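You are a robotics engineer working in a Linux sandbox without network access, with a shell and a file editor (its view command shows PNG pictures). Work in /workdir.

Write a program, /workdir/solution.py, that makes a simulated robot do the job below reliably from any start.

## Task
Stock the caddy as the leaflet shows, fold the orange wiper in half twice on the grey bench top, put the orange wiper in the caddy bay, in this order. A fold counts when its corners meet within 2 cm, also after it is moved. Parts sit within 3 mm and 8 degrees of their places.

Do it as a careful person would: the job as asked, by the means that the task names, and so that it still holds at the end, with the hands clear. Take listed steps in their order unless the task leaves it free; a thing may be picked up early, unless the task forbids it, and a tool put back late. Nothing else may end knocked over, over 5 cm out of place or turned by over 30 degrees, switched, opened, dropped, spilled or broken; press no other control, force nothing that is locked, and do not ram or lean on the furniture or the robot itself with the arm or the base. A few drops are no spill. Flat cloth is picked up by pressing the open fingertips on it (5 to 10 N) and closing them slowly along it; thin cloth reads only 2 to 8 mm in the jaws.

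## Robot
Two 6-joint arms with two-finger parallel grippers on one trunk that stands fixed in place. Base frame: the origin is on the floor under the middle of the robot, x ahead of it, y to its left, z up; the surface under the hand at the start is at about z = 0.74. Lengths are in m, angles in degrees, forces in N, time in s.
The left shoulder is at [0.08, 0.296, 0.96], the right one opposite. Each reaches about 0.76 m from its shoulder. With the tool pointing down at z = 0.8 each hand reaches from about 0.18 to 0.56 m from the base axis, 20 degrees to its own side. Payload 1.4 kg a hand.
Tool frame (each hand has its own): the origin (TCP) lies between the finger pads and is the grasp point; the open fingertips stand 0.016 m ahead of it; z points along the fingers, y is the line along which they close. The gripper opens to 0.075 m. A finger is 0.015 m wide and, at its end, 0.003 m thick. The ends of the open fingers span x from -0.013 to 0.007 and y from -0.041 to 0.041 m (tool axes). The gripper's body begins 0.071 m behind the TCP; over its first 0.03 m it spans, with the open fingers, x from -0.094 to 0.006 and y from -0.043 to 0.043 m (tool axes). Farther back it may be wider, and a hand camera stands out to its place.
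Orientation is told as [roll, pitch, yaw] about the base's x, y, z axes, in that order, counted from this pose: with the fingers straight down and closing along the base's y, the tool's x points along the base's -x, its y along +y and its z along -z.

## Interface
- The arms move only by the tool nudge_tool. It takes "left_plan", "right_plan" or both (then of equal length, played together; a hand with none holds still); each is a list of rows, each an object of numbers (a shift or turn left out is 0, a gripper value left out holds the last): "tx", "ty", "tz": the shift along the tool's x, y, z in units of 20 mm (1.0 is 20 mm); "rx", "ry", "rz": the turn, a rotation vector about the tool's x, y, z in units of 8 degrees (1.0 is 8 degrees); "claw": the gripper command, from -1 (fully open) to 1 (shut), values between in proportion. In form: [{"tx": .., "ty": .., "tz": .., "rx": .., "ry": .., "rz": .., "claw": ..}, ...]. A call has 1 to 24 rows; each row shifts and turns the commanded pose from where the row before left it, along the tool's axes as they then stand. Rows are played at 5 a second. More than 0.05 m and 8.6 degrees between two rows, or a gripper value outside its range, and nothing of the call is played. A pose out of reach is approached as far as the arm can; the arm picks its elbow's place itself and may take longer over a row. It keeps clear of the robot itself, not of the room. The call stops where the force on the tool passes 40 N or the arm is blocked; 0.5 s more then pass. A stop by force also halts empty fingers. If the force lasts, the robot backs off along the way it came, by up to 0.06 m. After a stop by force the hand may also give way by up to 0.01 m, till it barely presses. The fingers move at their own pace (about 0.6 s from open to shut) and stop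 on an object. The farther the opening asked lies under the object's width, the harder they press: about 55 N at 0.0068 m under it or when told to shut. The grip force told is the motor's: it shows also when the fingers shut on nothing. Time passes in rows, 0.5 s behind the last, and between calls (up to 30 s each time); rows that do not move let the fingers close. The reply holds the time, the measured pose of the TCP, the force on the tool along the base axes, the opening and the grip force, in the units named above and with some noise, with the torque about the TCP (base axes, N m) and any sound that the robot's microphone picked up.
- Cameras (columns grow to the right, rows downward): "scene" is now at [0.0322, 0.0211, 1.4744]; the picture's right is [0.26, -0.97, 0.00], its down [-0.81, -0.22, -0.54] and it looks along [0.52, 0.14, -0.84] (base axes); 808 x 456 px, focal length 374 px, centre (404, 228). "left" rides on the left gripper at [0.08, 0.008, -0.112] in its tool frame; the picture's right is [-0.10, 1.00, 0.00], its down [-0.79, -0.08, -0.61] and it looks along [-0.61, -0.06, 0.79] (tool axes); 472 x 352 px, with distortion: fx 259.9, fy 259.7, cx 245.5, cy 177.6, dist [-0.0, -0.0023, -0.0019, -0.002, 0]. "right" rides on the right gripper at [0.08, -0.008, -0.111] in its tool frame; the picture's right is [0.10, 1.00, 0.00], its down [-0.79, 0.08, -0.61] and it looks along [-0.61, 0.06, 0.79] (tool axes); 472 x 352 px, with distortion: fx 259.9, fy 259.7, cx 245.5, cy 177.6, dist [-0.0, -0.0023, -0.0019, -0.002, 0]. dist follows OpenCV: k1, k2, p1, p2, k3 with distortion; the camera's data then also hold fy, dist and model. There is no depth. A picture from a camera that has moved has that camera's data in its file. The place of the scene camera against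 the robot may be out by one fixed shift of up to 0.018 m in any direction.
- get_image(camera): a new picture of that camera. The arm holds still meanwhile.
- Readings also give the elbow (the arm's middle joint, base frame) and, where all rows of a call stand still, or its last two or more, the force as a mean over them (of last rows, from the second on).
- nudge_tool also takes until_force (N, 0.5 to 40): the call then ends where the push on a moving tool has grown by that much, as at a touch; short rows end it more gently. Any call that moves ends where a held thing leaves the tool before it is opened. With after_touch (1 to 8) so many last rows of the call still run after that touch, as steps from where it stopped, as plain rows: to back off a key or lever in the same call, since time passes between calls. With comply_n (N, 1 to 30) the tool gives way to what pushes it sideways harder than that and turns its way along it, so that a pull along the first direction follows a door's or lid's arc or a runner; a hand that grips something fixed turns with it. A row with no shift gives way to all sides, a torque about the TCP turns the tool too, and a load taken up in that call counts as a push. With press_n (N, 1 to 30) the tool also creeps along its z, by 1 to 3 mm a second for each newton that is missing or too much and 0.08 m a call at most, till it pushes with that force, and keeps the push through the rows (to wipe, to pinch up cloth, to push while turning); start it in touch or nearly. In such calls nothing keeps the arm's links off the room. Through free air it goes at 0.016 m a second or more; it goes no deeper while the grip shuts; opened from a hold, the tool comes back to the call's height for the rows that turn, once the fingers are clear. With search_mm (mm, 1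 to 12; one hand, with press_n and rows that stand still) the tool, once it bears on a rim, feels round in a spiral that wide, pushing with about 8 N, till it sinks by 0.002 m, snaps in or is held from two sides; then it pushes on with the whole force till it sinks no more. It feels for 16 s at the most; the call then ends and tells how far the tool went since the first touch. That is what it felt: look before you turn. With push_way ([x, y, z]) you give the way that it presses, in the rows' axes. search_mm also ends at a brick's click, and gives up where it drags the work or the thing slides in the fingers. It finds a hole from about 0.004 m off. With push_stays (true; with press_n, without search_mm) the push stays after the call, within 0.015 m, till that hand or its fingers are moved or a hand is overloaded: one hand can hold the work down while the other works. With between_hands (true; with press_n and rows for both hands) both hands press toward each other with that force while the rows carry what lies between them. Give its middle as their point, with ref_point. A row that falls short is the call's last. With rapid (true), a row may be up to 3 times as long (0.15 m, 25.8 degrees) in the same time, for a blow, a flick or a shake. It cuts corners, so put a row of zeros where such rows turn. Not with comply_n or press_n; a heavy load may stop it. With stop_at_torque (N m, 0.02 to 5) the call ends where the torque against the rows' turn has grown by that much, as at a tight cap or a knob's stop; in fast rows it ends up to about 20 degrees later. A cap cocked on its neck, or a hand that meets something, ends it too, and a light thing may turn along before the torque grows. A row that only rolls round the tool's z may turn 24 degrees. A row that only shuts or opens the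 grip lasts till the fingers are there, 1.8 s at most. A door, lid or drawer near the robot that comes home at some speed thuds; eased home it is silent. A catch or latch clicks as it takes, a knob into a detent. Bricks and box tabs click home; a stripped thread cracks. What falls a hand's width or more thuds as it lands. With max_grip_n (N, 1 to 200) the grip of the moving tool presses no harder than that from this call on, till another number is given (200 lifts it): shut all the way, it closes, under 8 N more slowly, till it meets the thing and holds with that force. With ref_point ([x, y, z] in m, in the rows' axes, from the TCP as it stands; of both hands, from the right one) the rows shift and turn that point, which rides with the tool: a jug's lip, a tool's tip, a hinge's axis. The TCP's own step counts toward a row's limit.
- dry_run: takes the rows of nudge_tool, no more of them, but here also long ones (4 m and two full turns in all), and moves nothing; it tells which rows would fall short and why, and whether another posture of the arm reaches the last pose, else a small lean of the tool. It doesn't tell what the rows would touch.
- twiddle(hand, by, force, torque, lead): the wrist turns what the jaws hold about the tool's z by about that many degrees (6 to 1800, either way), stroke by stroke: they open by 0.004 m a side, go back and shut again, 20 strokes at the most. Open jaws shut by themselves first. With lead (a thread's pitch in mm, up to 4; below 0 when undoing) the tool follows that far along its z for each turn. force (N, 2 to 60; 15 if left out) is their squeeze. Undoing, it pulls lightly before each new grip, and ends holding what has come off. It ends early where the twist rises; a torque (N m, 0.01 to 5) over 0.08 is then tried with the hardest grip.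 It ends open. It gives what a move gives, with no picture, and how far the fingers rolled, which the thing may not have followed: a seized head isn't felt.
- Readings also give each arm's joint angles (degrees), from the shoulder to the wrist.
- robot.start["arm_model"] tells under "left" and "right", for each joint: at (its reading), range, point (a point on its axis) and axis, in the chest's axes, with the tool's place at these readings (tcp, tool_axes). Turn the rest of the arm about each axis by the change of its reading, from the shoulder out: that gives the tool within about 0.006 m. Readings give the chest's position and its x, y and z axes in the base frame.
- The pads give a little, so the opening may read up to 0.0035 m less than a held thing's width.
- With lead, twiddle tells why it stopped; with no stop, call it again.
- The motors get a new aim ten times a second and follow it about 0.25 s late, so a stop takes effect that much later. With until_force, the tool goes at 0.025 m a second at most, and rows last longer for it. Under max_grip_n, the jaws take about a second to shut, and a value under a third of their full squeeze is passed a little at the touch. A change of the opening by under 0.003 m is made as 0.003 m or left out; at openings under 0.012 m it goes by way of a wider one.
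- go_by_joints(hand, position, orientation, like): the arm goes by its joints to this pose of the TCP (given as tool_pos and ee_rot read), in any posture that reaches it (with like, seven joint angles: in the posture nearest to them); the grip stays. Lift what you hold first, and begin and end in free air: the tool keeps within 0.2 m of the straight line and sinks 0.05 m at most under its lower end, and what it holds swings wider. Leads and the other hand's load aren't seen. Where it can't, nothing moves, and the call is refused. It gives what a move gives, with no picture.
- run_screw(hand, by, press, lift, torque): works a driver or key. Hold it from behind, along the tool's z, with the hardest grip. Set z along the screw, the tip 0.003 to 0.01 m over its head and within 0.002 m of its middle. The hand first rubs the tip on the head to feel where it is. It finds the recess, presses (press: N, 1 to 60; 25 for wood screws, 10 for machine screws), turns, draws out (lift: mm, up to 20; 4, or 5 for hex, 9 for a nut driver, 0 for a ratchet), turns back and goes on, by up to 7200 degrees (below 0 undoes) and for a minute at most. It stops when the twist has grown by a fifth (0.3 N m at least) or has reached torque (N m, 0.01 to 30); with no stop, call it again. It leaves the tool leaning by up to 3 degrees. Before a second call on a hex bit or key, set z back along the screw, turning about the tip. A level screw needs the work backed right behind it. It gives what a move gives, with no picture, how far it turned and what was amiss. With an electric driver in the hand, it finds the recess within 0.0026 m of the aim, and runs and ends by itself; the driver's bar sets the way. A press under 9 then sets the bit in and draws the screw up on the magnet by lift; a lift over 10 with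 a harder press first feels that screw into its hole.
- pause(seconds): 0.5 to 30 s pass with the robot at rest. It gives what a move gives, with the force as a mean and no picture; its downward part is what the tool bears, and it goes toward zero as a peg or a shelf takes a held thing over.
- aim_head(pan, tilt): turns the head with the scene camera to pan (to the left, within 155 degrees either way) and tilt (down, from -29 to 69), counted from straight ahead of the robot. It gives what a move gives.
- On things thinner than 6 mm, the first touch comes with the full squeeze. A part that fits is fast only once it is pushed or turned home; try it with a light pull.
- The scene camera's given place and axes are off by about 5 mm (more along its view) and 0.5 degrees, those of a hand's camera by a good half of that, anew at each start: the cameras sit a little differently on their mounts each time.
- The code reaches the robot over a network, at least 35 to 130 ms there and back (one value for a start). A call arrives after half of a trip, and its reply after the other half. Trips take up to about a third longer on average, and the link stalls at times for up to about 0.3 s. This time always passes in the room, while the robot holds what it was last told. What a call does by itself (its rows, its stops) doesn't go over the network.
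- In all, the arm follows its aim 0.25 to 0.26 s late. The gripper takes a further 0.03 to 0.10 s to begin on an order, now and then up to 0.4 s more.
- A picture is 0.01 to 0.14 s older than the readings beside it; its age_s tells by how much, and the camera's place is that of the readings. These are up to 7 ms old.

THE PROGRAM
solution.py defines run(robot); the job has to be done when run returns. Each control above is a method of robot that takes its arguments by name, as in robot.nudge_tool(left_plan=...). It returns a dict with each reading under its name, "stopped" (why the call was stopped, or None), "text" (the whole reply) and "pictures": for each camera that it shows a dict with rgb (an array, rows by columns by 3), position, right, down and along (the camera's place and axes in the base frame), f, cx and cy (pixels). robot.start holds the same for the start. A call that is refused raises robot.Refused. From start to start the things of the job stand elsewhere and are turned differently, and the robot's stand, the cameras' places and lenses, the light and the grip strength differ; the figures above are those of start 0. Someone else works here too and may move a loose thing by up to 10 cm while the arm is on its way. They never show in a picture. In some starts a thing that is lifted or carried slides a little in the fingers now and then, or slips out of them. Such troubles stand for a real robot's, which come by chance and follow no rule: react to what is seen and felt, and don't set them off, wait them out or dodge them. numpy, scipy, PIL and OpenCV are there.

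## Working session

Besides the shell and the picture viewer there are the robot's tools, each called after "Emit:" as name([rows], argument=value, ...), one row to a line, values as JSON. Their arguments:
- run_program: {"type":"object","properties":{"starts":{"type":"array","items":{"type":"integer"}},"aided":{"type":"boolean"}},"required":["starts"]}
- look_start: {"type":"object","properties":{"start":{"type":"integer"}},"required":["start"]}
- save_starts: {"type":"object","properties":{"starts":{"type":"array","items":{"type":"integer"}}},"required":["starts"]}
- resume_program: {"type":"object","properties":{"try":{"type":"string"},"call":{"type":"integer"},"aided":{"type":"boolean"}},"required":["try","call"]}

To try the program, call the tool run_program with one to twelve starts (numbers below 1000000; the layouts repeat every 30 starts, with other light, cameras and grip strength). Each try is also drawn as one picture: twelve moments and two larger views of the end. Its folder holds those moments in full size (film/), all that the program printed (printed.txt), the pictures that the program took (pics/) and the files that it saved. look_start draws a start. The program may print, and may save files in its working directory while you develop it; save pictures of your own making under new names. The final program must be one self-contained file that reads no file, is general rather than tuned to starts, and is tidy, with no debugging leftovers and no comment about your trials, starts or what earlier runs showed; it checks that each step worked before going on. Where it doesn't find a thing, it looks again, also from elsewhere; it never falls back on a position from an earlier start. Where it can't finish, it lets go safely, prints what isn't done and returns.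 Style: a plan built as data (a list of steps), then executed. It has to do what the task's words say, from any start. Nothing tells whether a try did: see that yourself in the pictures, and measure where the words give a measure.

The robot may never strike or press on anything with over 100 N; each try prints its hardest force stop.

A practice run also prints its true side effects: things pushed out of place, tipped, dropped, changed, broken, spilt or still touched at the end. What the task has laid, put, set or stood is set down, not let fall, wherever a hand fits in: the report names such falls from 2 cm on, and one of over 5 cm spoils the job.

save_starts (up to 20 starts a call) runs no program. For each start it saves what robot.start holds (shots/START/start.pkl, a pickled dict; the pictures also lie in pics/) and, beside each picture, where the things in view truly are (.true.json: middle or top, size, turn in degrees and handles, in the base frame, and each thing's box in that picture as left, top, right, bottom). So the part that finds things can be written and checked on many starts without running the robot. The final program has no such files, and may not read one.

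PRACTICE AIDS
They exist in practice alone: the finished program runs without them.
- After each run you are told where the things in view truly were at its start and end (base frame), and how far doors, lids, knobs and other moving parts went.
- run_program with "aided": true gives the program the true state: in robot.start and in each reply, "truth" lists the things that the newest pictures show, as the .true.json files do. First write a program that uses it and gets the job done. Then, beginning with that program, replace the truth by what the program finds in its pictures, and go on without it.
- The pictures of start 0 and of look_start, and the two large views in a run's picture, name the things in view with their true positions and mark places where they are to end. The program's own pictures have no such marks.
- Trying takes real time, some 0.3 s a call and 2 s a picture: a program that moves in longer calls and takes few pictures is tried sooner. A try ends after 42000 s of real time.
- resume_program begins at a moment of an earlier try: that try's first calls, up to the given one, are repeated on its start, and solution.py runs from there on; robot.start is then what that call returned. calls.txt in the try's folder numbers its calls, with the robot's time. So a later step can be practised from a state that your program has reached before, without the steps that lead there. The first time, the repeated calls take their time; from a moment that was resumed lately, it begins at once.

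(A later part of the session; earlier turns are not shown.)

```bash
cd /workdir/dev; ls /workdir/runs | tail -3; ls /workdir/runs/087*/ | grep scene; cat > t1.py <<'E'
from lib import *
import glob
for run in sorted(glob.glob('/workdir/runs/08[67]*')):
    f=sorted(glob.glob(run+'/v*_scene.pkl'))[-1]; v=load_view(f)
    n=int(run.split('start')[-1].split('_')[0]) if 'start' in run else 10
    import rooms
    front=rooms.CX[n%30][0]-0.19
    P=np.array([[front+dx,-0.55,BENCH_Z] for dx in np.arange(-0.03,0.02,0.005)])
    c=wiper_cover(v)>=1
    print(run[-14:],'wiper',np.median(v.rgb[c],0),'trim',[tuple(int(x) for x in p) for p in v.sample(v.project(P),v.smooth)][2:9])
E
python3 t1.py; cat src/20_view.py
```

```text
086_start5
086_start6
087_start10
v000_scene.pkl
v007_scene.pkl
v012_scene.pkl
ns/086_start10 wiper [188. 107.  53.] trim [(120, 114, 113), (88, 63, 53), (103, 67, 54), (127, 88, 76), (159, 146, 145), (174, 180, 187), (171, 180, 188)]
ns/086_start15 wiper [120.  74.  54.] trim [(93, 67, 57), (97, 58, 42), (116, 72, 56), (141, 114, 104), (164, 156, 150), (160, 157, 152), (159, 156, 151)]
ns/086_start22 wiper [169.  88.  41.] trim [(107, 66, 52), (119, 80, 65), (153, 142, 140), (152, 152, 153), (151, 152, 152), (149, 150, 150), (150, 151, 152)]
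ns/086_start25 wiper [157.  84.  40.] trim [(114, 96, 92), (109, 73, 60), (106, 74, 63), (141, 137, 139), (142, 148, 154), (142, 148, 153), (141, 146, 152)]
uns/086_start5 wiper [171.  92.  44.] trim [(142, 86, 69), (143, 83, 66), (149, 114, 103), (182, 176, 173), (174, 177, 174), (173, 175, 174), (174, 175, 174)]
uns/086_start6 wiper [149.  84.  41.] trim [(98, 64, 53), (102, 67, 56), (92, 68, 62), (139, 142, 146), (136, 150, 158), (135, 150, 159), (135, 149, 158)]
ns/087_start10 wiper [198. 110.  53.] trim [(121, 116, 115), (89, 63, 53), (103, 67, 54), (126, 88, 76), (159, 145, 145), (175, 182, 188), (172, 182, 188)]
# ---------------------------------------------------------------- pictures


class View:
    """A picture without lens distortion, and the pose of its camera."""

    def __init__(self, picture):
        self.focal = np.array([picture["f"], picture.get("fy", picture["f"])])
        self.centre = np.array([picture["cx"], picture["cy"]])
        self.rgb = picture["rgb"].astype(np.float32)
        if "dist" in picture:
            matrix = np.r_[np.c_[np.diag(self.focal), self.centre], [UP]]
            maps = cv2.initUndistortRectifyMap(matrix, np.asarray(picture["dist"], float), None, matrix,
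                                               self.rgb.shape[1::-1], cv2.CV_32FC1)
            self.rgb = cv2.remap(self.rgb, *maps, cv2.INTER_LINEAR, borderMode=cv2.BORDER_REPLICATE)
        axes = np.stack([picture["right"], picture["down"], picture["along"]], 1)
        self.given = self.pose = pose_of(picture["position"], Rotation.from_matrix(axes).as_matrix())
        self.read = self.slack = self.tool = self.opening = None
        self.arms_in_view = []

    @property
    def eye(self):
        return self.pose[:3, 3]

    @cached_property
    def smooth(self):
        return blurred(self.rgb, 0.7)

    def project(self, points, pose=None):
        pose = self.pose if pose is None else pose
        local = (np.asarray(points) - pose[:3, 3]) @ pose[:3, :3]
        return local[..., :2] / np.maximum(local[..., 2:], 1e-3) * self.focal + self.centre

    def rays(self, pixels):
        flat = (np.asarray(pixels, float) - self.centre) / self.focal
        return unit(np.concatenate([flat, np.ones_like(flat[..., :1])], -1) @ self.pose[:3, :3].T)

    def on_plane(self, pixels, z):
        rays = self.rays(pixels)
        return self.eye + rays * (z - self.eye[2]) / np.minimum(rays[..., 2:], -1e-3)

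    def inside(self, pixels, border=2):
        return ((pixels >= border) & (pixels < np.array(self.rgb.shape[1::-1]) - 1 - border)).all(-1)

    def hidden(self, points):
        """Which points an arm may hide, other than the one that carries the camera."""
        rays, hidden = unit(points - self.eye), np.zeros(points.shape[:-1], bool)
        for middles, radii in self.arms_in_view:
            ahead = rays @ (middles - self.eye).T
            aside = ((middles - self.eye) ** 2).sum(1) - ahead**2
            hidden |= ((aside < (1.3 * radii + 0.005) ** 2) & (ahead > 0)
                       & (ahead < np.linalg.norm(points - self.eye, axis=-1, keepdims=True))).any(-1)
        return hidden

    def sample(self, pixels, image=None):
        image = self.rgb if image is None else image
        places = pixels.reshape(-1, pixels.shape[-2], 2).astype(np.float32)
        values = cv2.remap(image, places, None, cv2.INTER_LINEAR, borderMode=cv2.BORDER_REPLICATE)
        return values.reshape(pixels.shape[:-1] + image.shape[2:])


class Chart:
    """A level grid of cells; rows run along the base's x, columns along its y."""

    def __init__(self, low, high, cell):
        self.low, self.cell = np.array(low[:2], float), cell
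        self.shape = tuple(np.ceil((np.array(high[:2]) - self.low) / cell).astype(int) + 1)

    def points(self, z):
        places = self.place(np.moveaxis(np.indices(self.shape), 0, -1))
        return np.concatenate([places, np.full(self.shape + (1,), z)], -1)

    def place(self, cells):
        return self.low + np.asarray(cells) * self.cell

    def cells(self, points):
        return (np.asarray(points)[..., :2] - self.low) / self.cell

    def read(self, values, points, outside=0.0):
        cells = np.moveaxis(self.cells(points), -1, 0)
        return ndimage.map_coordinates(values.astype(float), cells, order=1, cval=outside)


def blurred(image, sigma):
    return cv2.GaussianBlur(image.astype(np.float32), (0, 0), sigma)


def tint(rgb):
    """Colour without brightness."""
    logs = np.log(np.asarray(rgb, np.float32) + 20)
    return logs - logs.mean(-1, keepdims=True)


def largest_patch(mask, within=True):
    """The patch of a mask that has most cells within another."""
    labels = ndimage.label(mask)[0]
    counts = np.bincount(labels[mask & within], minlength=1)
    return mask & (labels == counts.argmax())


def peaks(scores, places):
    """Where each row of scores is highest, between the evenly spaced places; how high; if inside."""
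    best = np.clip(scores.argmax(1), 1, len(places) - 2)
    before, top, after = (scores[np.arange(len(best)), best + k] for k in (-1, 0, 1))
    share = np.clip((before - after) / np.minimum(2 * (before - 2 * top + after), -1e-6), -1, 1)
    return places[best] + share * (places[1] - places[0]), top, (top >= before) & (top >= after)


def image_normals(view, points, tangents, pose=None):
    """Pixels of points on a curve and the curve's unit normals in the picture."""
    pixels = view.project(points, pose)
    along = view.project(points + 1e-4 * tangents, pose) - pixels
    return pixels, unit(np.stack([along[..., 1], -along[..., 0]], -1))
```

```bash
cd /workdir/dev; cat > t1.py <<'E'
from lib import *
import glob
for n in range(30):
    import pickle
    s=pickle.load(open(f'/workdir/shots/{n}/start.pkl','rb'))
    out=[]
    for cam,p in s['pictures'].items():
        v=View(p); red, green, blue = np.moveaxis(v.smooth + 5, -1, 0)
        orange = (red > 2.0 * blue) & (red > 1.45 * green) & (green > 1.15 * blue)
        core = ndimage.binary_opening(orange, np.ones((9, 9)))
        if core.sum()>500: out.append((cam[0],np.round(np.percentile((green/blue)[core],[1,10,50]),2).tolist(),np.round(np.percentile((red/green)[core],[1,50,99]),2).tolist()))
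    if out and n%2==0: print(n,out)
E
python3 t1.py
```

```text
0 [('s', [1.3, 1.49, 1.93], [1.58, 1.89, 2.34]), ('r', [1.33, 1.5, 1.98], [1.48, 1.84, 2.39]), ('l', [1.28, 1.36, 1.75], [1.54, 1.79, 2.19])]
2 [('r', [1.3, 1.41, 1.82], [1.55, 1.86, 2.03]), ('l', [1.32, 1.47, 1.87], [1.53, 1.81, 2.03])]
4 [('s', [1.34, 1.46, 1.81], [1.55, 1.89, 2.23]), ('r', [1.3, 1.38, 1.71], [1.55, 1.84, 2.15]), ('l', [1.36, 1.5, 2.11], [1.47, 1.67, 2.68])]
6 [('r', [1.3, 1.39, 1.67], [1.52, 1.74, 1.96]), ('l', [1.27, 1.38, 1.7], [1.5, 1.74, 2.17])]
8 [('r', [1.3, 1.39, 1.71], [1.55, 1.82, 2.08]), ('l', [1.32, 1.45, 1.84], [1.52, 1.86, 2.45])]
10 [('s', [1.31, 1.4, 1.63], [1.51, 1.75, 2.23]), ('r', [1.3, 1.41, 1.76], [1.5, 1.73, 1.94]), ('l', [1.34, 1.42, 1.82], [1.5, 1.77, 2.09])]
12 [('s', [1.31, 1.42, 1.82], [1.54, 1.84, 2.41]), ('r', [1.3, 1.44, 1.93], [1.53, 1.89, 2.34]), ('l', [1.28, 1.37, 1.6], [1.54, 1.74, 2.02])]
14 [('r', [1.36, 1.51, 1.92], [1.51, 1.85, 2.09]), ('l', [1.34, 1.42, 1.99], [1.51, 1.82, 1.97])]
16 [('s', [1.32, 1.42, 1.8], [1.5, 1.84, 2.73]), ('r', [1.33, 1.45, 1.85], [1.49, 1.83, 2.13]), ('l', [1.31, 1.39, 1.71], [1.53, 1.77, 2.38])]
18 [('r', [1.28, 1.46, 2.0], [1.54, 1.91, 2.32]), ('l', [1.3, 1.38, 1.82], [1.55, 1.85, 2.51])]
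20 [('r', [1.32, 1.43, 1.74], [1.53, 1.8, 2.18]), ('l', [1.32, 1.43, 1.85], [1.53, 1.89, 2.35])]
22 [('s', [1.31, 1.4, 1.79], [1.55, 1.86, 2.51]), ('r', [1.33, 1.45, 1.83], [1.47, 1.71, 2.34])]
24 [('s', [1.29, 1.41, 1.78], [1.55, 1.85, 2.54]), ('r', [1.28, 1.39, 1.64], [1.55, 1.83, 2.42]), ('l', [1.3, 1.42, 1.78], [1.56, 1.82, 2.51])]
26 [('s', [1.3, 1.44, 1.9], [1.52, 1.84, 2.47]), ('r', [1.29, 1.45, 1.91], [1.5, 1.81, 2.32]), ('l', [1.29, 1.39, 1.8], [1.48, 1.79, 2.41])]
28 [('s', [1.3, 1.4, 1.82], [1.55, 1.9, 2.79]), ('r', [1.28, 1.39, 1.73], [1.53, 1.82, 2.29]), ('l', [1.31, 1.43, 1.88], [1.54, 1.85, 2.57])]
```

```bash
cd /workdir/dev; python3 - <<'E'
import re
p='src/60_wiper.py'; s=open(p).read()
s=s.replace("(green > 1.15 * blue)","(green > 1.27 * blue)").replace("warm = view.rgb[..., 0] - view.rgb[..., 2]","warm = view.rgb[..., 1] - view.rgb[..., 2]")
open(p,'w').write(s)
p='src/64_spreading.py'; s=open(p).read()
s=s.replace("""working_corner(room) - (WIPER_SIDE - PLEATED_SPAN) / 2 * level(90)
""","""working_corner(room) + [0.02, (PLEATED_SPAN - WIPER_SIDE) / 2, 0]
""").replace("min(0.655 - 0.29 - start[0], 0.07)","min(0.375 - start[0], 0.07)")
open(p,'w').write(s)
E
python3 build.py c36.py; cat > t1.py <<'E'
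from lib import *
import glob
_D=__import__('lib')._D; _D.on=False
for f in ['/workdir/runs/087_start10/v012_scene.pkl']+sorted(glob.glob('/workdir/runs/063_start25/v*_scene.pkl'))[-2:]+sorted(glob.glob('/workdir/runs/074_start25/v*_scene.pkl'))[:2]:
    v=load_view(f); o=Outline(v); print(f, o.area, lies_flat(o)); print(o.frame[:,:2].round(3).tolist(), np.round(v.truth['orange wiper']['own_corners'],3).tolist())
E
python3 t1.py
```

```text
misfit edges [0.303 0.3  ] blunt [0.015 0.005 0.005 0.002]
misfit [0.3004 0.2855 0.3029 0.2949] 0.003 -0.0112 0.0014
/workdir/runs/087_start10/v012_scene.pkl 0.087712 False
[[0.3, -0.393], [0.6, -0.382], [0.594, -0.096], [0.291, -0.098]] [[0.594, -0.383, 0.742], [0.592, -0.092, 0.741], [0.299, -0.094, 0.744], [0.311, -0.38, 0.755]]
misfit edges [0.3   0.277] blunt [0.    0.002 0.008 0.004]
misfit [0.277  0.2936 0.2996 0.2941] 0.0051 -0.007 0.0034
/workdir/runs/063_start25/v043_scene.pkl 0.08516499999999999 False
[[0.274, -0.39], [0.55, -0.37], [0.538, -0.077], [0.239, -0.098]] [[0.276, -0.392, 0.741], [0.554, -0.369, 0.741], [0.536, -0.078, 0.745], [0.243, -0.097, 0.741]]
misfit edges [0.301 0.296] blunt [0.02  0.024 0.064 0.032]
misfit [0.2956 0.407  0.3008 0.3121] 0.0038 -0.0514 0.1342
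/workdir/runs/063_start25/v050_scene.pkl 0.090275 False
[[0.642, -0.427], [0.901, -0.569], [0.898, -0.162], [0.601, -0.118]] [[0.578, -0.345, 0.99], [0.61, -0.397, 0.799], [0.614, -0.122, 0.771], [0.583, -0.11, 0.992]]
misfit edges [0.299 0.269] blunt [0.002 0.004 0.007 0.015]
misfit [0.2688 0.2937 0.2992 0.2957] 0.0058 -0.0097 0.0139
/workdir/runs/074_start25/v000_scene.pkl 0.08380699999999999 False
[[0.277, -0.386], [0.546, -0.374], [0.535, -0.081], [0.236, -0.093]] [[0.274, -0.385, 0.741], [0.548, -0.372, 0.741], [0.534, -0.081, 0.744], [0.257, -0.104, 0.741]]
/workdir/runs/074_start25/v007_scene.pkl 0.010994 False
[[0.663, -0.596], [0.695, -0.567], [0.582, -0.457], [0.503, -0.505]] [[0.578, -0.453, 0.768], [0.585, -0.455, 0.776], [0.323, -0.36, 0.757], [0.313, -0.374, 0.778]]
```

```bash
cd /workdir/dev; sed -i 's/min(edges) > WIPER_SIDE - 0.008 and blunt.max() < 0.009/min(edges) > WIPER_SIDE - 0.011 and blunt.max() < 0.013/' src/64_spreading.py; cat > c36.py <<'E'
def run(robot):
    rig,caddy=dev_setup(robot); room=dev_room(caddy)
    for n in range(5):
        o=survey(rig,f'cycle{n}')
        if lies_flat(o): break
        try: spread_wiper(rig,room,o,n)
        except Trouble as e: dbg('TROUBLE',e); let_go(rig,room)
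    else:
        o=survey(rig,'end')
        if o.area<0.07: return
    fold_first(rig,room,o); park(rig,room); o=survey(rig,'strip'); o.misfit(WIPER_SIDE,HALF_SIDE)
    fold_second(rig,room,o); park(rig,room); o=survey(rig,'square'); o.misfit(HALF_SIDE,HALF_SIDE)
    stow(rig,room,o); park(rig,room); survey(rig,'stowed')
E
python3 build.py c36.py; cat SS.sh
```

```text
#!/bin/bash
# SS.sh N cols scale : one-line digests of the last N runs + montage
cd /workdir/dev; RS=$(ls ../runs | tail -$1)
for R in $RS; do echo == $R; grep -E "TROUB|hem cost|# drawn|closed \[0|Error|# [a-z]*[0-9]* 0|misfit|gaps|(strip|square|stowed) fold1|width${X:+|$X}" ../runs/$R/log.txt | sed 's/np.float64//g; s/array//g; s/\[\([0-9]*\)s c\([0-9]*\) t[0-9.]*\]//; s/\(hem cost [0-9.inf]*\).*/\1/; s/\(# drawn 0\....\).*/\1/; s/closed/c/; s/\(width 0\....\).*/\1/; s/ \+/ /g' | tr '\n' ';' | cut -c1-${C:-1500}; echo; done; python3 sv.py $2 $3 $RS; date
```

Emit:
run_program(starts=[5,10,22,25,6,15], aided=true)

```text
start 5: the program ran to its end; ended at 641 s after 354 calls; force stops 3, the hardest at 49 N; side effects: press wiper is still touched; picture: runs/088_start5/film.png
truly, at the start (base frame, m): oil bottle middle [0.484, 0.358, 0.784], turned 125.0 degrees; spirit bottle middle [0.522, 0.534, 0.778], turned -100.0 degrees; grease pot middle [0.558, 0.401, 0.764], turned -142.0 degrees; polish bottle middle [0.389, 0.493, 0.774], turned 100.0 degrees; swab tube middle [0.729, 0.411, 0.78], turned -170.0 degrees; brass brush middle [0.505, 0.45, 0.781], turned -93.0 degrees; go gauge middle [0.408, 0.442, 0.773], turned -98.0 degrees; loupe middle [0.614, 0.388, 0.761], turned 88.0 degrees; no-go gauge middle [0.298, 0.451, 0.773], turned -85.0 degrees; bristle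 brush middle [0.367, 0.337, 0.781], turned -95.0 degrees; orange wiper middle [0.541, -0.046, 0.763], its own corners [[0.544, -0.053, 0.743], [0.485, -0.125, 0.741], [0.559, -0.022, 0.741], [0.564, 0.069, 0.741]], 24% lying open; caddy bay top [0.398, 0.205, 0.744], turned -90.0 degrees; care caddy middle [0.448, 0.205, 0.752], turned -90.0 degrees
truly, at the end (base frame, m): oil bottle middle [0.484, 0.358, 0.784], turned 125.0 degrees; spirit bottle middle [0.522, 0.534, 0.778], turned -100.0 degrees; grease pot middle [0.558, 0.401, 0.764], turned -142.0 degrees; polish bottle middle [0.389, 0.493, 0.774], turned 100.0 degrees; swab tube middle [0.729, 0.411, 0.78], turned -170.0 degrees; brass brush middle [0.505, 0.45, 0.781], turned -93.0 degrees; go gauge middle [0.408, 0.442, 0.773], turned -98.0 degrees; no-go gauge middle [0.298, 0.451, 0.773], turned -85.0 degrees; bristle brush middle [0.367, 0.337, 0.781], turned -95.0 degrees; orange wiper middle [0.488, -0.155, 0.751], its own corners [[0.591, -0.269, 0.741], [0.569, -0.227, 0.746], [0.354, -0.182, 0.741], [0.389, -0.158, 0.741]], 42% lying open; caddy bay top [0.398, 0.205, 0.744], turned -90.0 degrees; care caddy middle [0.448, 0.205, 0.752], turned -90.0 degrees; leaflet middle [0.744, 0.136, 0.873], turned -83.0 degrees

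start 10: the program ran to its end; ended at 517 s after 280 calls; force stops 0; side effects: none; picture: runs/088_start10/film.png
truly, at the start (base frame, m): oil bottle middle [0.657, 0.218, 0.784], turned -141.0 degrees; spirit bottle middle [0.432, 0.379, 0.778], turned 60.0 degrees; grease pot middle [0.621, 0.282, 0.764], turned 175.0 degrees; polish bottle middle [0.462, 0.266, 0.774], turned -141.0 degrees; brass brush middle [0.516, 0.292, 0.781], turned -58.0 degrees; go gauge middle [0.35, 0.187, 0.773], turned -100.0 degrees; loupe middle [0.541, 0.198, 0.761], turned 136.0 degrees; no-go gauge middle [0.447, 0.313, 0.773], turned -69.0 degrees; bristle brush middle [0.448, 0.192, 0.781], turned -62.0 degrees; orange wiper middle [0.545, -0.233, 0.762], its own corners [[0.55, -0.249, 0.741], [0.5, -0.331, 0.749], [0.569, -0.22, 0.741], [0.552, -0.126, 0.741]], 21% lying open; grey bench top top [0.648, -0.16, 0.74], turned -90.0 degrees; caddy bay top [0.448, 0.055, 0.744], turned -90.0 degrees; care caddy middle [0.498, 0.055, 0.752], turned -90.0 degrees
truly, at the end (base frame, m): oil bottle middle [0.657, 0.218, 0.784], turned -141.0 degrees; spirit bottle middle [0.432, 0.379, 0.778], turned 60.0 degrees; grease pot middle [0.621, 0.282, 0.764], turned 175.0 degrees; polish bottle middle [0.462, 0.266, 0.774], turned -141.0 degrees; swab tube middle [0.716, 0.376, 0.78], turned 49.0 degrees; brass brush middle [0.516, 0.292, 0.781], turned -58.0 degrees; go gauge middle [0.35, 0.187, 0.773], turned -100.0 degrees; loupe middle [0.541, 0.198, 0.761], turned 136.0 degrees; no-go gauge middle [0.447, 0.313, 0.773], turned -69.0 degrees; bristle brush middle [0.448, 0.192, 0.781], turned -62.0 degrees; orange wiper middle [0.551, -0.239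, 0.743], its own corners [[0.449, -0.1, 0.743], [0.41, -0.37, 0.76], [0.626, -0.384, 0.748], [0.622, -0.101, 0.754]], 83% lying open; grey bench top top [0.648, -0.16, 0.74], turned -90.0 degrees; caddy bay top [0.448, 0.055, 0.744], turned -90.0 degrees

start 22: the program ran to its end; ended at 602 s after 318 calls; force stops 0; side effects: none; picture: runs/088_start22/film.png
truly, at the start (base frame, m): oil bottle middle [0.51, 0.236, 0.784], turned -8.0 degrees; spirit bottle middle [0.483, 0.383, 0.778], turned -88.0 degrees; grease pot middle [0.6, 0.145, 0.764], turned -93.0 degrees; polish bottle middle [0.619, 0.246, 0.774], turned 14.0 degrees; swab tube middle [0.284, 0.372, 0.78], turned 147.0 degrees; brass brush middle [0.437, 0.232, 0.781], turned -111.0 degrees; go gauge middle [0.317, 0.189, 0.773], turned -103.0 degrees; loupe middle [0.303, 0.226, 0.761], turned 92.0 degrees; no-go gauge middle [0.312, 0.273, 0.773], turned -71.0 degrees; bristle brush middle [0.441, 0.19, 0.781], turned -72.0 degrees; orange wiper middle [0.458, -0.279, 0.765], its own corners [[0.468, -0.284, 0.741], [0.403, -0.355, 0.741], [0.501, -0.26, 0.76], [0.473, -0.17, 0.741]], 19% lying open; grey bench top top [0.548, -0.16, 0.74], turned -90.0 degrees; caddy bay top [0.348, 0.055, 0.744], turned -90.0 degrees; care caddy middle [0.398, 0.055, 0.752], turned -90.0 degrees
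truly, at the end (base frame, m): oil bottle middle [0.51, 0.236, 0.784], turned -8.0 degrees; spirit bottle middle [0.483, 0.383, 0.778], turned -88.0 degrees; grease pot middle [0.6, 0.145, 0.764], turned -93.0 degrees; polish bottle middle [0.619, 0.246, 0.774], turned 14.0 degrees; swab tube middle [0.284, 0.372, 0.78], turned 147.0 degrees; brass brush middle [0.437, 0.232, 0.781], turned -111.0 degrees; go gauge middle [0.317, 0.189, 0.773], turned -103.0 degrees; loupe middle [0.303, 0.226, 0.761], turned 92.0 degrees; no-go gauge middle [0.312, 0.273, 0.773], turned -71.0 degrees; bristle brush middle [0.441, 0.19, 0.781], turned -72.0 degrees; orange wiper middle [0.514, -0.224, 0.745], its own corners [[0.582, -0.083, 0.754], [0.553, -0.328, 0.746], [0.367, -0.363, 0.749], [0.404, -0.074, 0.741]], 74% lying open; grey bench top top [0.548, -0.16, 0.74], turned -90.0 degrees; caddy bay top [0.348, 0.055, 0.744], turned -90.0 degrees

start 25: the program ran to its end; ended at 516 s after 295 calls; force stops 0; side effects: none; picture: runs/088_start25/film.png
truly, at the start (base frame, m): oil bottle middle [0.507, 0.265, 0.784], turned -85.0 degrees; spirit bottle middle [0.41, 0.229, 0.778], turned -69.0 degrees; grease pot middle [0.462, 0.385, 0.764], turned 4.0 degrees; polish bottle middle [0.58, 0.252, 0.774], turned -128.0 degrees; swab tube middle [0.555, 0.142, 0.78], turned 46.0 degrees; brass brush middle [0.453, 0.217, 0.781], turned -90.0 degrees; go gauge middle [0.301, 0.254, 0.773], turned -85.0 degrees; loupe middle [0.197, 0.29, 0.761], turned 62.0 degrees; no-go gauge middle [0.254, 0.328, 0.773], turned -67.0 degrees; bristle brush middle [0.225, 0.215, 0.781], turned -93.0 degrees; orange wiper middle [0.373, -0.197, 0.763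], its own corners [[0.375, -0.222, 0.741], [0.304, -0.263, 0.741], [0.411, -0.177, 0.748], [0.425, -0.092, 0.741]], 23% lying open; grey bench top top [0.498, -0.16, 0.74], turned -90.0 degrees; caddy bay top [0.298, 0.055, 0.744], turned -90.0 degrees; care caddy middle [0.348, 0.055, 0.752], turned -90.0 degrees; leaflet middle [0.707, -0.02, 0.873], turned -88.0 degrees
truly, at the end (base frame, m): oil bottle middle [0.507, 0.265, 0.784], turned -85.0 degrees; spirit bottle middle [0.41, 0.229, 0.778], turned -69.0 degrees; grease pot middle [0.462, 0.385, 0.764], turned 4.0 degrees; polish bottle middle [0.58, 0.252, 0.774], turned -128.0 degrees; swab tube middle [0.555, 0.142, 0.78], turned 46.0 degrees; brass brush middle [0.453, 0.217, 0.781], turned -90.0 degrees; go gauge middle [0.301, 0.254, 0.773], turned -85.0 degrees; no-go gauge middle [0.254, 0.328, 0.773], turned -67.0 degrees; bristle brush middle [0.225, 0.215, 0.781], turned -93.0 degrees; orange wiper middle [0.477, -0.3, 0.746], its own corners [[0.332, -0.269, 0.761], [0.56, -0.374, 0.741], [0.596, -0.424, 0.741], [0.38, -0.299, 0.742]], 50% lying open; grey bench top top [0.498, -0.16, 0.74], turned -90.0 degrees; caddy bay top [0.298, 0.055, 0.744], turned -90.0 degrees; care caddy middle [0.348, 0.055, 0.752], turned -90.0 degrees; leaflet middle [0.707, -0.02, 0.873], turned -88.0 degrees

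start 6: the program ran to its end; ended at 538 s after 297 calls; force stops 0; side effects: none; picture: runs/088_start6/film.png
truly, at the start (base frame, m): oil bottle middle [0.556, 0.306, 0.784], turned 54.0 degrees; spirit bottle middle [0.795, 0.426, 0.778], turned -130.0 degrees; grease pot middle [0.399, 0.462, 0.764], turned -112.0 degrees; polish bottle middle [0.328, 0.315, 0.774], turned -159.0 degrees; swab tube middle [0.443, 0.383, 0.78], turned 158.0 degrees; brass brush middle [0.502, 0.376, 0.781], turned -59.0 degrees; go gauge middle [0.495, 0.333, 0.773], turned -95.0 degrees; loupe middle [0.649, 0.418, 0.761], turned 76.0 degrees; no-go gauge middle [0.351, 0.364, 0.773], turned -58.0 degrees; bristle brush middle [0.405, 0.322, 0.781], turned -78.0 degrees; orange wiper middle [0.6, -0.101, 0.763], its own corners [[0.59, -0.102, 0.742], [0.541, -0.19, 0.746], [0.63, -0.075, 0.759], [0.63, 0.018, 0.744]], 25% lying open; caddy bay top [0.448, 0.155, 0.744], turned -90.0 degrees; care caddy middle [0.498, 0.155, 0.752], turned -90.0 degrees
truly, at the end (base frame, m): oil bottle middle [0.556, 0.306, 0.784], turned 54.0 degrees; spirit bottle middle [0.795, 0.426, 0.778], turned -130.0 degrees; polish bottle middle [0.328, 0.315, 0.774], turned -159.0 degrees; swab tube middle [0.443, 0.383, 0.78], turned 158.0 degrees; brass brush middle [0.502, 0.376, 0.781], turned -59.0 degrees; go gauge middle [0.495, 0.333, 0.773], turned -95.0 degrees; loupe middle [0.649, 0.418, 0.761], turned 76.0 degrees; no-go gauge middle [0.351, 0.364, 0.773], turned -58.0 degrees; bristle brush middle [0.405, 0.322, 0.781], turned -78.0 degrees; orange wiper middle [0.498, -0.123, 0.748], its own corners [[0.389, -0.117, 0.741], [0.588, -0.229,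 0.746], [0.599, -0.246, 0.741], [0.362, -0.144, 0.758]], 43% lying open; grey bench top top [0.648, -0.06, 0.74], turned -90.0 degrees; caddy bay top [0.448, 0.155, 0.744], turned -90.0 degrees; care caddy middle [0.498, 0.155, 0.752], turned -90.0 degrees; leaflet middle [0.807, 0.154, 0.873], turned -77.0 degrees

start 15: the program ran to its end; ended at 731 s after 396 calls; force stops 2, the hardest at 44 N; side effects: none; picture: runs/088_start15/film.png
truly, at the start (base frame, m): oil bottle middle [0.523, 0.217, 0.784], turned 109.0 degrees; spirit bottle middle [0.594, 0.31, 0.778], turned -38.0 degrees; grease pot middle [0.623, 0.209, 0.764], turned -127.0 degrees; polish bottle middle [0.395, 0.28, 0.774], turned 78.0 degrees; swab tube middle [0.46, 0.299, 0.78], turned -11.0 degrees; brass brush middle [0.523, 0.279, 0.781], turned -75.0 degrees; go gauge middle [0.341, 0.217, 0.773], turned -99.0 degrees; loupe middle [0.345, 0.321, 0.761], turned -153.0 degrees; no-go gauge middle [0.343, 0.267, 0.773], turned -120.0 degrees; bristle brush middle [0.425, 0.228, 0.781], turned -87.0 degrees; orange wiper middle [0.539, -0.325, 0.765], its own corners [[0.526, -0.315, 0.741], [0.492, -0.413, 0.741], [0.579, -0.31, 0.741], [0.567, -0.213, 0.748]], 19% lying open; grey bench top top [0.598, -0.16, 0.74], turned -90.0 degrees; caddy bay top [0.398, 0.055, 0.744], turned -90.0 degrees; care caddy middle [0.448, 0.055, 0.752], turned -90.0 degrees
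truly, at the end (base frame, m): oil bottle middle [0.523, 0.217, 0.784], turned 109.0 degrees; spirit bottle middle [0.594, 0.31, 0.778], turned -38.0 degrees; grease pot middle [0.623, 0.209, 0.764], turned -127.0 degrees; polish bottle middle [0.395, 0.28, 0.774], turned 78.0 degrees; swab tube middle [0.46, 0.299, 0.78], turned -11.0 degrees; brass brush middle [0.523, 0.279, 0.781], turned -75.0 degrees; go gauge middle [0.341, 0.217, 0.773], turned -99.0 degrees; loupe middle [0.345, 0.321, 0.761], turned -153.0 degrees; no-go gauge middle [0.343, 0.267, 0.773], turned -120.0 degrees; bristle brush middle [0.425, 0.228, 0.781], turned -87.0 degrees; orange wiper middle [0.44, -0.135, 0.753], its own corners [[0.449, -0.205, 0.745], [0.347, -0.106, 0.741], [0.346, -0.09, 0.746], [0.452, -0.133, 0.746]], 20% lying open; grey bench top top [0.598, -0.16, 0.74], turned -90.0 degrees; caddy bay top [0.398, 0.056, 0.744], turned -90.0 degrees
```

```bash
cd /workdir/dev; X='misfit edges' ./SS.sh 6 8 0.6
```

```text
== 088_start10
 # cycle0 0.0185; hem cost 9.3; c [0.0018]; # drawn 0.361; c [0.0018]; c [0.002]; # cycle1 0.058; hem cost 5.7; hem cost 104.1; c [0.0022]; # drawn 0.326; c [0.0]; c [0.0]; c [0.0025]; # drawn 0.262; c [0.0025]; # drawn 0.344; c [0.002]; c [0.002]; # cycle2 0.0572; hem cost 6.0; c [0.002, 0.0]; TROUBLE the fingers did not catch the wiper; # cycle3 0.0545; hem cost 6.3; c [0.0035, 0.0018]; # cycle4 0.0758; misfit edges [0.295 0.261] blunt [0.013 0.005 0.012 0.017]; misfit [0.2605 0.2891 0.2952 0.2643] 0.0126 -0.0209 0.0091; hem cost 8.0; c [0.0018]; # drawn 0.296; c [0.0015]; # drawn 0.354; c [0.0018]; c [0.0022]; # end 0.0742; fold_first(rig,room,o); park(rig,room); o=survey(rig,'strip'); o.misfit(WIPER_SIDE,HALF_SIDE);

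== 088_start15
 # cycle0 0.0199; hem cost 8.8; c [0.0031]; # drawn 0.233; c [0.0081]; c [0.002]; # drawn 0.286; c [0.0022]; # drawn 0.354; c [0.0026]; c [0.0022]; # cycle1 0.0438; hem cost 11.6; c [0.0035]; c [0.0024]; # drawn 0.315; c [0.0026]; # drawn 0.343; c [0.0035]; c [0.0]; c [0.0011]; c [0.0]; TROUBLE the fingers did not catch the wiper; # cycle2 0.044; hem cost 7.6; c [0.0086]; c [0.0022]; # drawn 0.356; c [0.0022]; c [0.0024]; # cycle3 0.0702; hem cost 3.3; c [0.002, 0.0022]; # cycle4 0.0833; misfit edges [0.295 0.284] blunt [0.005 0.003 0.008 0.004]; misfit [0.284 0.2946 0.2951 0.2789] 0.0045 -0.0057 0.0065; c [0.002, 0.0022]; # strip 0.0423; # strip fold1 err [0.0099 0.017 ] all 0.2907; misfit [0.1437 0.3005 0.1434 0.2873] 0.007 -0.0065 0.0012; c [0.0037, 0.0068]; width 0.184; width 0.176; width 0.177; width 0.178; # square 0.017; # square fold1 err [0.0721 0.0168] all 0.1544; misfit [0.1426 0.1435 0.1942 0.1073] 0.0129 -0.017 0.0489;

== 088_start22
 # cycle0 0.0171; hem cost 9.6; c [0.0087]; c [0.0]; c [0.0027]; # drawn 0.275; c [0.0015]; # drawn 0.279; c [0.0]; c [0.0023]; # drawn 0.219; c [0.0087]; c [0.003]; # drawn 0.284; c [0.0004]; c [0.0027]; # drawn 0.340; c [0.0038]; c [0.0034]; # cycle1 0.0664; hem cost 3.9; c [0.0023, 0.0023]; # cycle2 0.0797; misfit edges [0.288 0.282] blunt [0.012 0.006 0.017 0.005]; misfit [0.2824 0.2773 0.2879 0.282 ] 0.0114 -0.0129 0.0077; hem cost 2.7; c [0.0019, 0.0034]; # cycle3 0.0791; misfit edges [0.293 0.282] blunt [0.014 0.006 0.007 0.018]; misfit [0.282 0.2934 0.2926 0.2637] 0.0035 -0.0153 0.0009; hem cost 4.6; TROUBLE the hands cannot take the wiper where it lies; # cycle4 0.0791; misfit edges [0.292 0.282] blunt [0.015 0.006 0.007 0.018]; misfit [0.2821 0.2935 0.2925 0.2635] 0.0035 -0.0152 0.0009; hem cost 4.7; hem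 cost 17.2; c [0.0019]; # drawn 0.373; c [0.0027]; c [0.0015]; # end 0.0681;

== 088_start25
 # cycle0 0.02; hem cost 9.8; c [0.0059]; c [0.0046]; c [0.0035]; # drawn 0.151; c [0.007]; c [0.0032]; c [0.0046]; # drawn 0.160; c [0.0024]; # drawn 0.341; c [0.0024]; c [0.0022]; # cycle1 0.057; hem cost 5.8; c [0.0019, 0.0022]; # cycle2 0.0713; hem cost 5.7; c [0.0022, 0.0022]; # cycle3 0.0766; misfit edges [0.268 0.292] blunt [0.014 0.015 0.012 0.027]; misfit [0.2922 0.2789 0.2679 0.2768] 0.0091 -0.0205 0.001; hem cost 4.4; c [0.0022, 0.0022]; # cycle4 0.0753; misfit edges [0.272 0.294] blunt [0.007 0.01 0.009 0.019]; misfit [0.2943 0.2572 0.2719 0.2761] 0.0154 -0.0161 0.0102; hem cost 3.2; c [0.0022, 0.0022]; # end 0.0761; c [0.0019, 0.0019]; # strip 0.0411; # strip fold1 err [0.0597 0.0616] all 0.3068; misfit [0.2675 0.1382 0.2905 0.1689] 0.0148 -0.0239 0.0141; fold_second(rig,room,o); park(rig,room); o=survey(rig,'square'); o.misfit(HALF_SIDE,HALF_SIDE);

== 088_start5
 # cycle0 0.0211; hem cost 11.3; c [0.0038]; c [0.0032]; c [0.0035]; # drawn 0.224; c [0.0]; c [0.0021]; # drawn 0.242; c [0.0021]; # drawn 0.334; c [0.0018]; c [0.0046]; c [0.0024]; # cycle1 0.0295; hem cost 6.1; c [0.0021]; # drawn 0.312; c [0.0]; TROUBLE the wiper is not on the bench; # cycle2 0.0438; hem cost 108.9; c [0.0]; c [0.0018]; # drawn 0.348; c [0.0021]; c [0.0021]; # cycle3 0.0642; hem cost 3.3; c [0.0021, 0.0021]; # cycle4 0.0787; misfit edges [0.298 0.294] blunt [0.008 0.006 0.01 0.003]; misfit [0.2939 0.2625 0.2979 0.2645] 0.0171 -0.0078 0.0059; hem cost 3.4; c [0.0024, 0.0042]; # end 0.0762; c [0.0021, 0.0021]; # strip 0.0384; # strip fold1 err [0.0476 0.0561] all 0.2741; misfit [0.2632 0.1317 0.2782 0.1502] 0.0108 -0.006 0.0067; c [0.0035, 0.0]; fold_second(rig,room,o); park(rig,room); o=survey(rig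,'square'); o.misfit(HALF_SIDE,HALF_SIDE);

== 088_start6
 # cycle0 0.0225; hem cost 10.2; c [0.0019]; # drawn 0.263; c [0.0006]; c [0.0022]; # drawn 0.329; c [0.0022]; # drawn 0.337; c [0.0025]; c [0.0034]; c [0.0034]; c [0.0032]; # cycle1 0.033; hem cost 9.6; c [0.0016]; # drawn 0.353; c [0.003]; c [0.0021]; # cycle2 0.0639; hem cost 5.7; c [0.0019, 0.0016]; # cycle3 0.0752; misfit edges [0.296 0.278] blunt [0.005 0.004 0.007 0.026]; misfit [0.2782 0.2494 0.2964 0.2707] 0.0199 -0.0173 0.0176; hem cost 5.6; c [0.0037, 0.0022]; # cycle4 0.0738; hem cost 4.5; c [0.0022, 0.0022]; # end 0.0704; c [0.0019, 0.0022]; # strip 0.0358; # strip fold1 err [0.0418 0.0209] all 0.2586; misfit [0.2768 0.1266 0.2697 0.1365] 0.0143 -0.0129 0.0069; fold_second(rig,room,o); park(rig,room); o=survey(rig,'square'); o.misfit(HALF_SIDE,HALF_SIDE);

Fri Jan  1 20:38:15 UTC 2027
```

View /workdir/view/v.png

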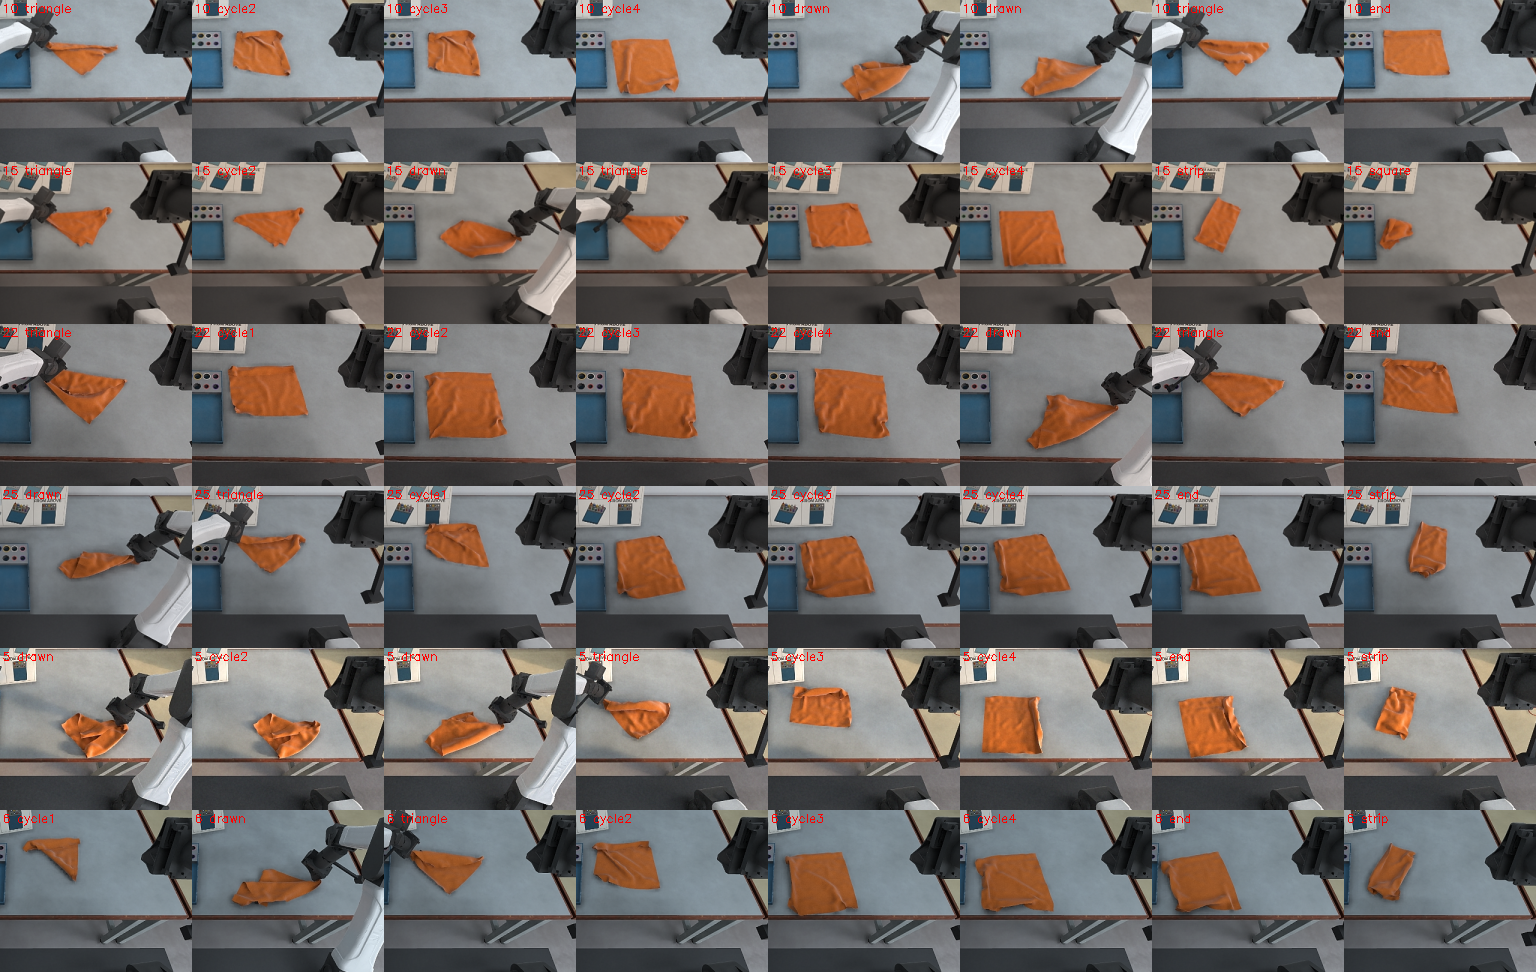

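```bash
cd /workdir/dev; cat sc.py sv.py mm.py; for f in c1[0-9].py c2[0-9].py c3[0-5].py; do echo "$f: $(grep -oE '[a-z_]+\(rig' $f | sort -u | tr -d '\n' | sed 's/(rig/ /g' | cut -c1-150)"; done
```

```text
from lib import *
import sys,glob
# sc.py RUN n1,n2 cols scale : scene crops round the wiper with true corners
ims=[]; S=float(sys.argv[4]); cols=int(sys.argv[3])
for item in sys.argv[2].split(','):
    run,n=item.split(':') if ':' in item else (sys.argv[1],item)
    v=load_view(glob.glob(f'../runs/{run}*/v{int(n):03d}_*.pkl')[0]); w=v.truth['orange wiper']
    c=v.project(np.array(w['own_corners'])); m=v.project(np.array([w['centre']]))[0].astype(int); R=int(sys.argv[5]) if len(sys.argv)>5 else 70
    im=cv2.getRectSubPix(v.rgb.astype(np.float32),(2*R,2*R),tuple(map(float,m))); im=cv2.resize(im,None,fx=S,fy=S,interpolation=cv2.INTER_CUBIC); im=np.clip(im*1.25,0,255).astype(np.uint8)[...,::-1].copy()
    for k,p in enumerate((c-m+R)*S): cv2.circle(im,tuple(int(x) for x in p),2,[(255,0,0),(0,255,0),(255,255,0),(255,0,255)][k],-1)
    cv2.putText(im,item,(2,14),0,0.5,(0,255,0)); ims.append(im)
while len(ims)%cols: ims.append(ims[0]*0)
cv2.imwrite('../view/v.png',np.vstack([np.hstack(ims[i:i+cols]) for i in range(0,len(ims),cols)]))
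import sys,glob,pickle,re,numpy as np,cv2
cols=int(sys.argv[1]); S=float(sys.argv[2]); rows=[]
for R in sys.argv[3:]:
    calls={int(m.group(1)):m.group(2) for m in re.finditer(r' c(\d+) t[\d.]+\] # (\w+)',open(f'../runs/{R}/log.txt').read())}
    ims=[]
    for f in sorted(glob.glob(f'../runs/{R}/v*_scene.pkl')):
        d=pickle.load(open(f,'rb'))
        if d['calls'] in calls:
            im=cv2.resize(d['view']['rgb'][130:400,370:690,::-1],None,fx=S,fy=S,interpolation=cv2.INTER_AREA); cv2.putText(im,R[9:]+' '+calls[d['calls']],(2,12),0,0.4,(0,0,255)); ims.append(im)
    ims=ims[-cols:]
    if ims: rows.append(np.hstack(ims+[ims[0]*0]*(cols-len(ims))))
cv2.imwrite('../view/v.png',np.vstack(rows))
import sys,glob,pickle,numpy as np,cv2
# mm.py cols scale RUN:n,n,n RUN:n,n : whole hand pictures (upright) / scene crops
cols=int(sys.argv[1]); S=float(sys.argv[2]); ims=[]
for a in sys.argv[3:]:
    R,ns=a.split(':')
    for n in ns.split(','):
        d=pickle.load(open(glob.glob(f'../runs/{R}/v{int(n):03d}_*.pkl')[0],'rb')); im=d['view']['rgb']
        if d['cam']=='scene':
            x0,y0=(390,170); im=cv2.resize(im[y0:y0+200,x0:x0+250],(300,240),interpolation=cv2.INTER_CUBIC)
        else: im=im[::-1,::-1][70:310,80:380]
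        im=cv2.resize(np.ascontiguousarray(im),None,fx=S,fy=S,interpolation=cv2.INTER_CUBIC); im=np.clip(im*1.2,0,255).astype(np.uint8)[...,::-1].copy(); cv2.putText(im,R[9:]+':'+n+d['cam'][0],(2,14),0,0.5,(0,255,0)); ims.append(im)
while len(ims)%cols: ims.append(ims[0]*0)
cv2.imwrite('../view/v.png',np.vstack([np.hstack(ims[i:i+cols]) for i in range(0,len(ims),cols)]))
c10.py: lay_wiper let_go press_close scrape shifted slide_top survey tips touch_down travel utline 
c11.py: clip flip lead_wiper press_close scrape survey tips touch_down travel utline 
c12.py: lay_wiper let_go press_close ridge survey take_holds tips 
c13.py: lay_wiper let_go press_close ridge scoop shifted survey take_holds tips touch_down travel unscoop 
c14.py: scoop survey tips touch travel unscoop 
c15.py: fold_over survey travel 
c16.py: close_on flatten fold_over hover_over lay_wiper park release survey travel 
c17.py: fold_first fold_second survey travel 
c18.py: close_on fold_in_half hover_over lay_in_bay lead_wiper park raise_wiper spread_out survey travel 
c19.py: close_on hover_over open_on 
c20.py: shifted tips touch_down 
c21.py: lead_wiper stretch tips 
c22.py: fold_in_half lay_in_bay survey 
c23.py: close_on hover_over lead_wiper park set_down survey tips 
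c24.py: close_on fold_middle hover_over lead_wiper park set_down survey tips 
c25.py: close_on hover_over survey 
c26.py: close_on hover_over lead_wiper lift_off park raise_wiper spread_on survey touch_down 
c27.py: fold_in_half survey 
c28.py: fold_first fold_second let_go park survey 
c29.py: fold_first fold_second park survey 
c30.py: close_on hover_over set_down survey tips trial 
c31.py: fold_second park stow survey 
c32.py: lead_wiper tips 
c33.py: close_on hover_over set_down survey trial 
c34.py: carry_wiper lead_wiper rel survey take_hem 
c35.py: lead_wiper rel tips 
```

```bash
cd /workdir/dev; cat > cyc.py <<'E'
import sys,glob,pickle,re
# cyc.py RUN tag,tag -> RUN:n list of scene views with those survey tags
out=[]
for a in sys.argv[1:]:
    R,tags=a.split(':'); tags=tags.split(',')
    calls={int(m.group(1)):m.group(2) for m in re.finditer(r' c(\d+) t[\d.]+\] # (\w+)',open(f'../runs/{R}/log.txt').read())}
    for f in sorted(glob.glob(f'../runs/{R}/v*_scene.pkl')):
        d=pickle.load(open(f,'rb'))
        if calls.get(d['calls']) in tags: out.append(f"{R}:{int(f.split('/v')[-1][:3])}")
print(','.join(out))
E
L=$(python3 cyc.py 088_start22:cycle1,cycle2,cycle3 088_start10:cycle3,cycle4 088_start6:cycle2,cycle3,cycle4,end 088_start25:cycle1,cycle2,cycle3,cycle4 088_start5:cycle3,cycle4 088_start15:cycle3,cycle4,strip); echo $L; python3 sc.py x $L 6 1.6 85
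```

```text
088_start22:66,088_start22:78,088_start22:90,088_start10:63,088_start10:75,088_start6:60,088_start6:72,088_start6:84,088_start6:96,088_start25:46,088_start25:58,088_start25:70,088_start25:82,088_start5:83,088_start5:95,088_start15:91,088_start15:103,088_start15:115
```

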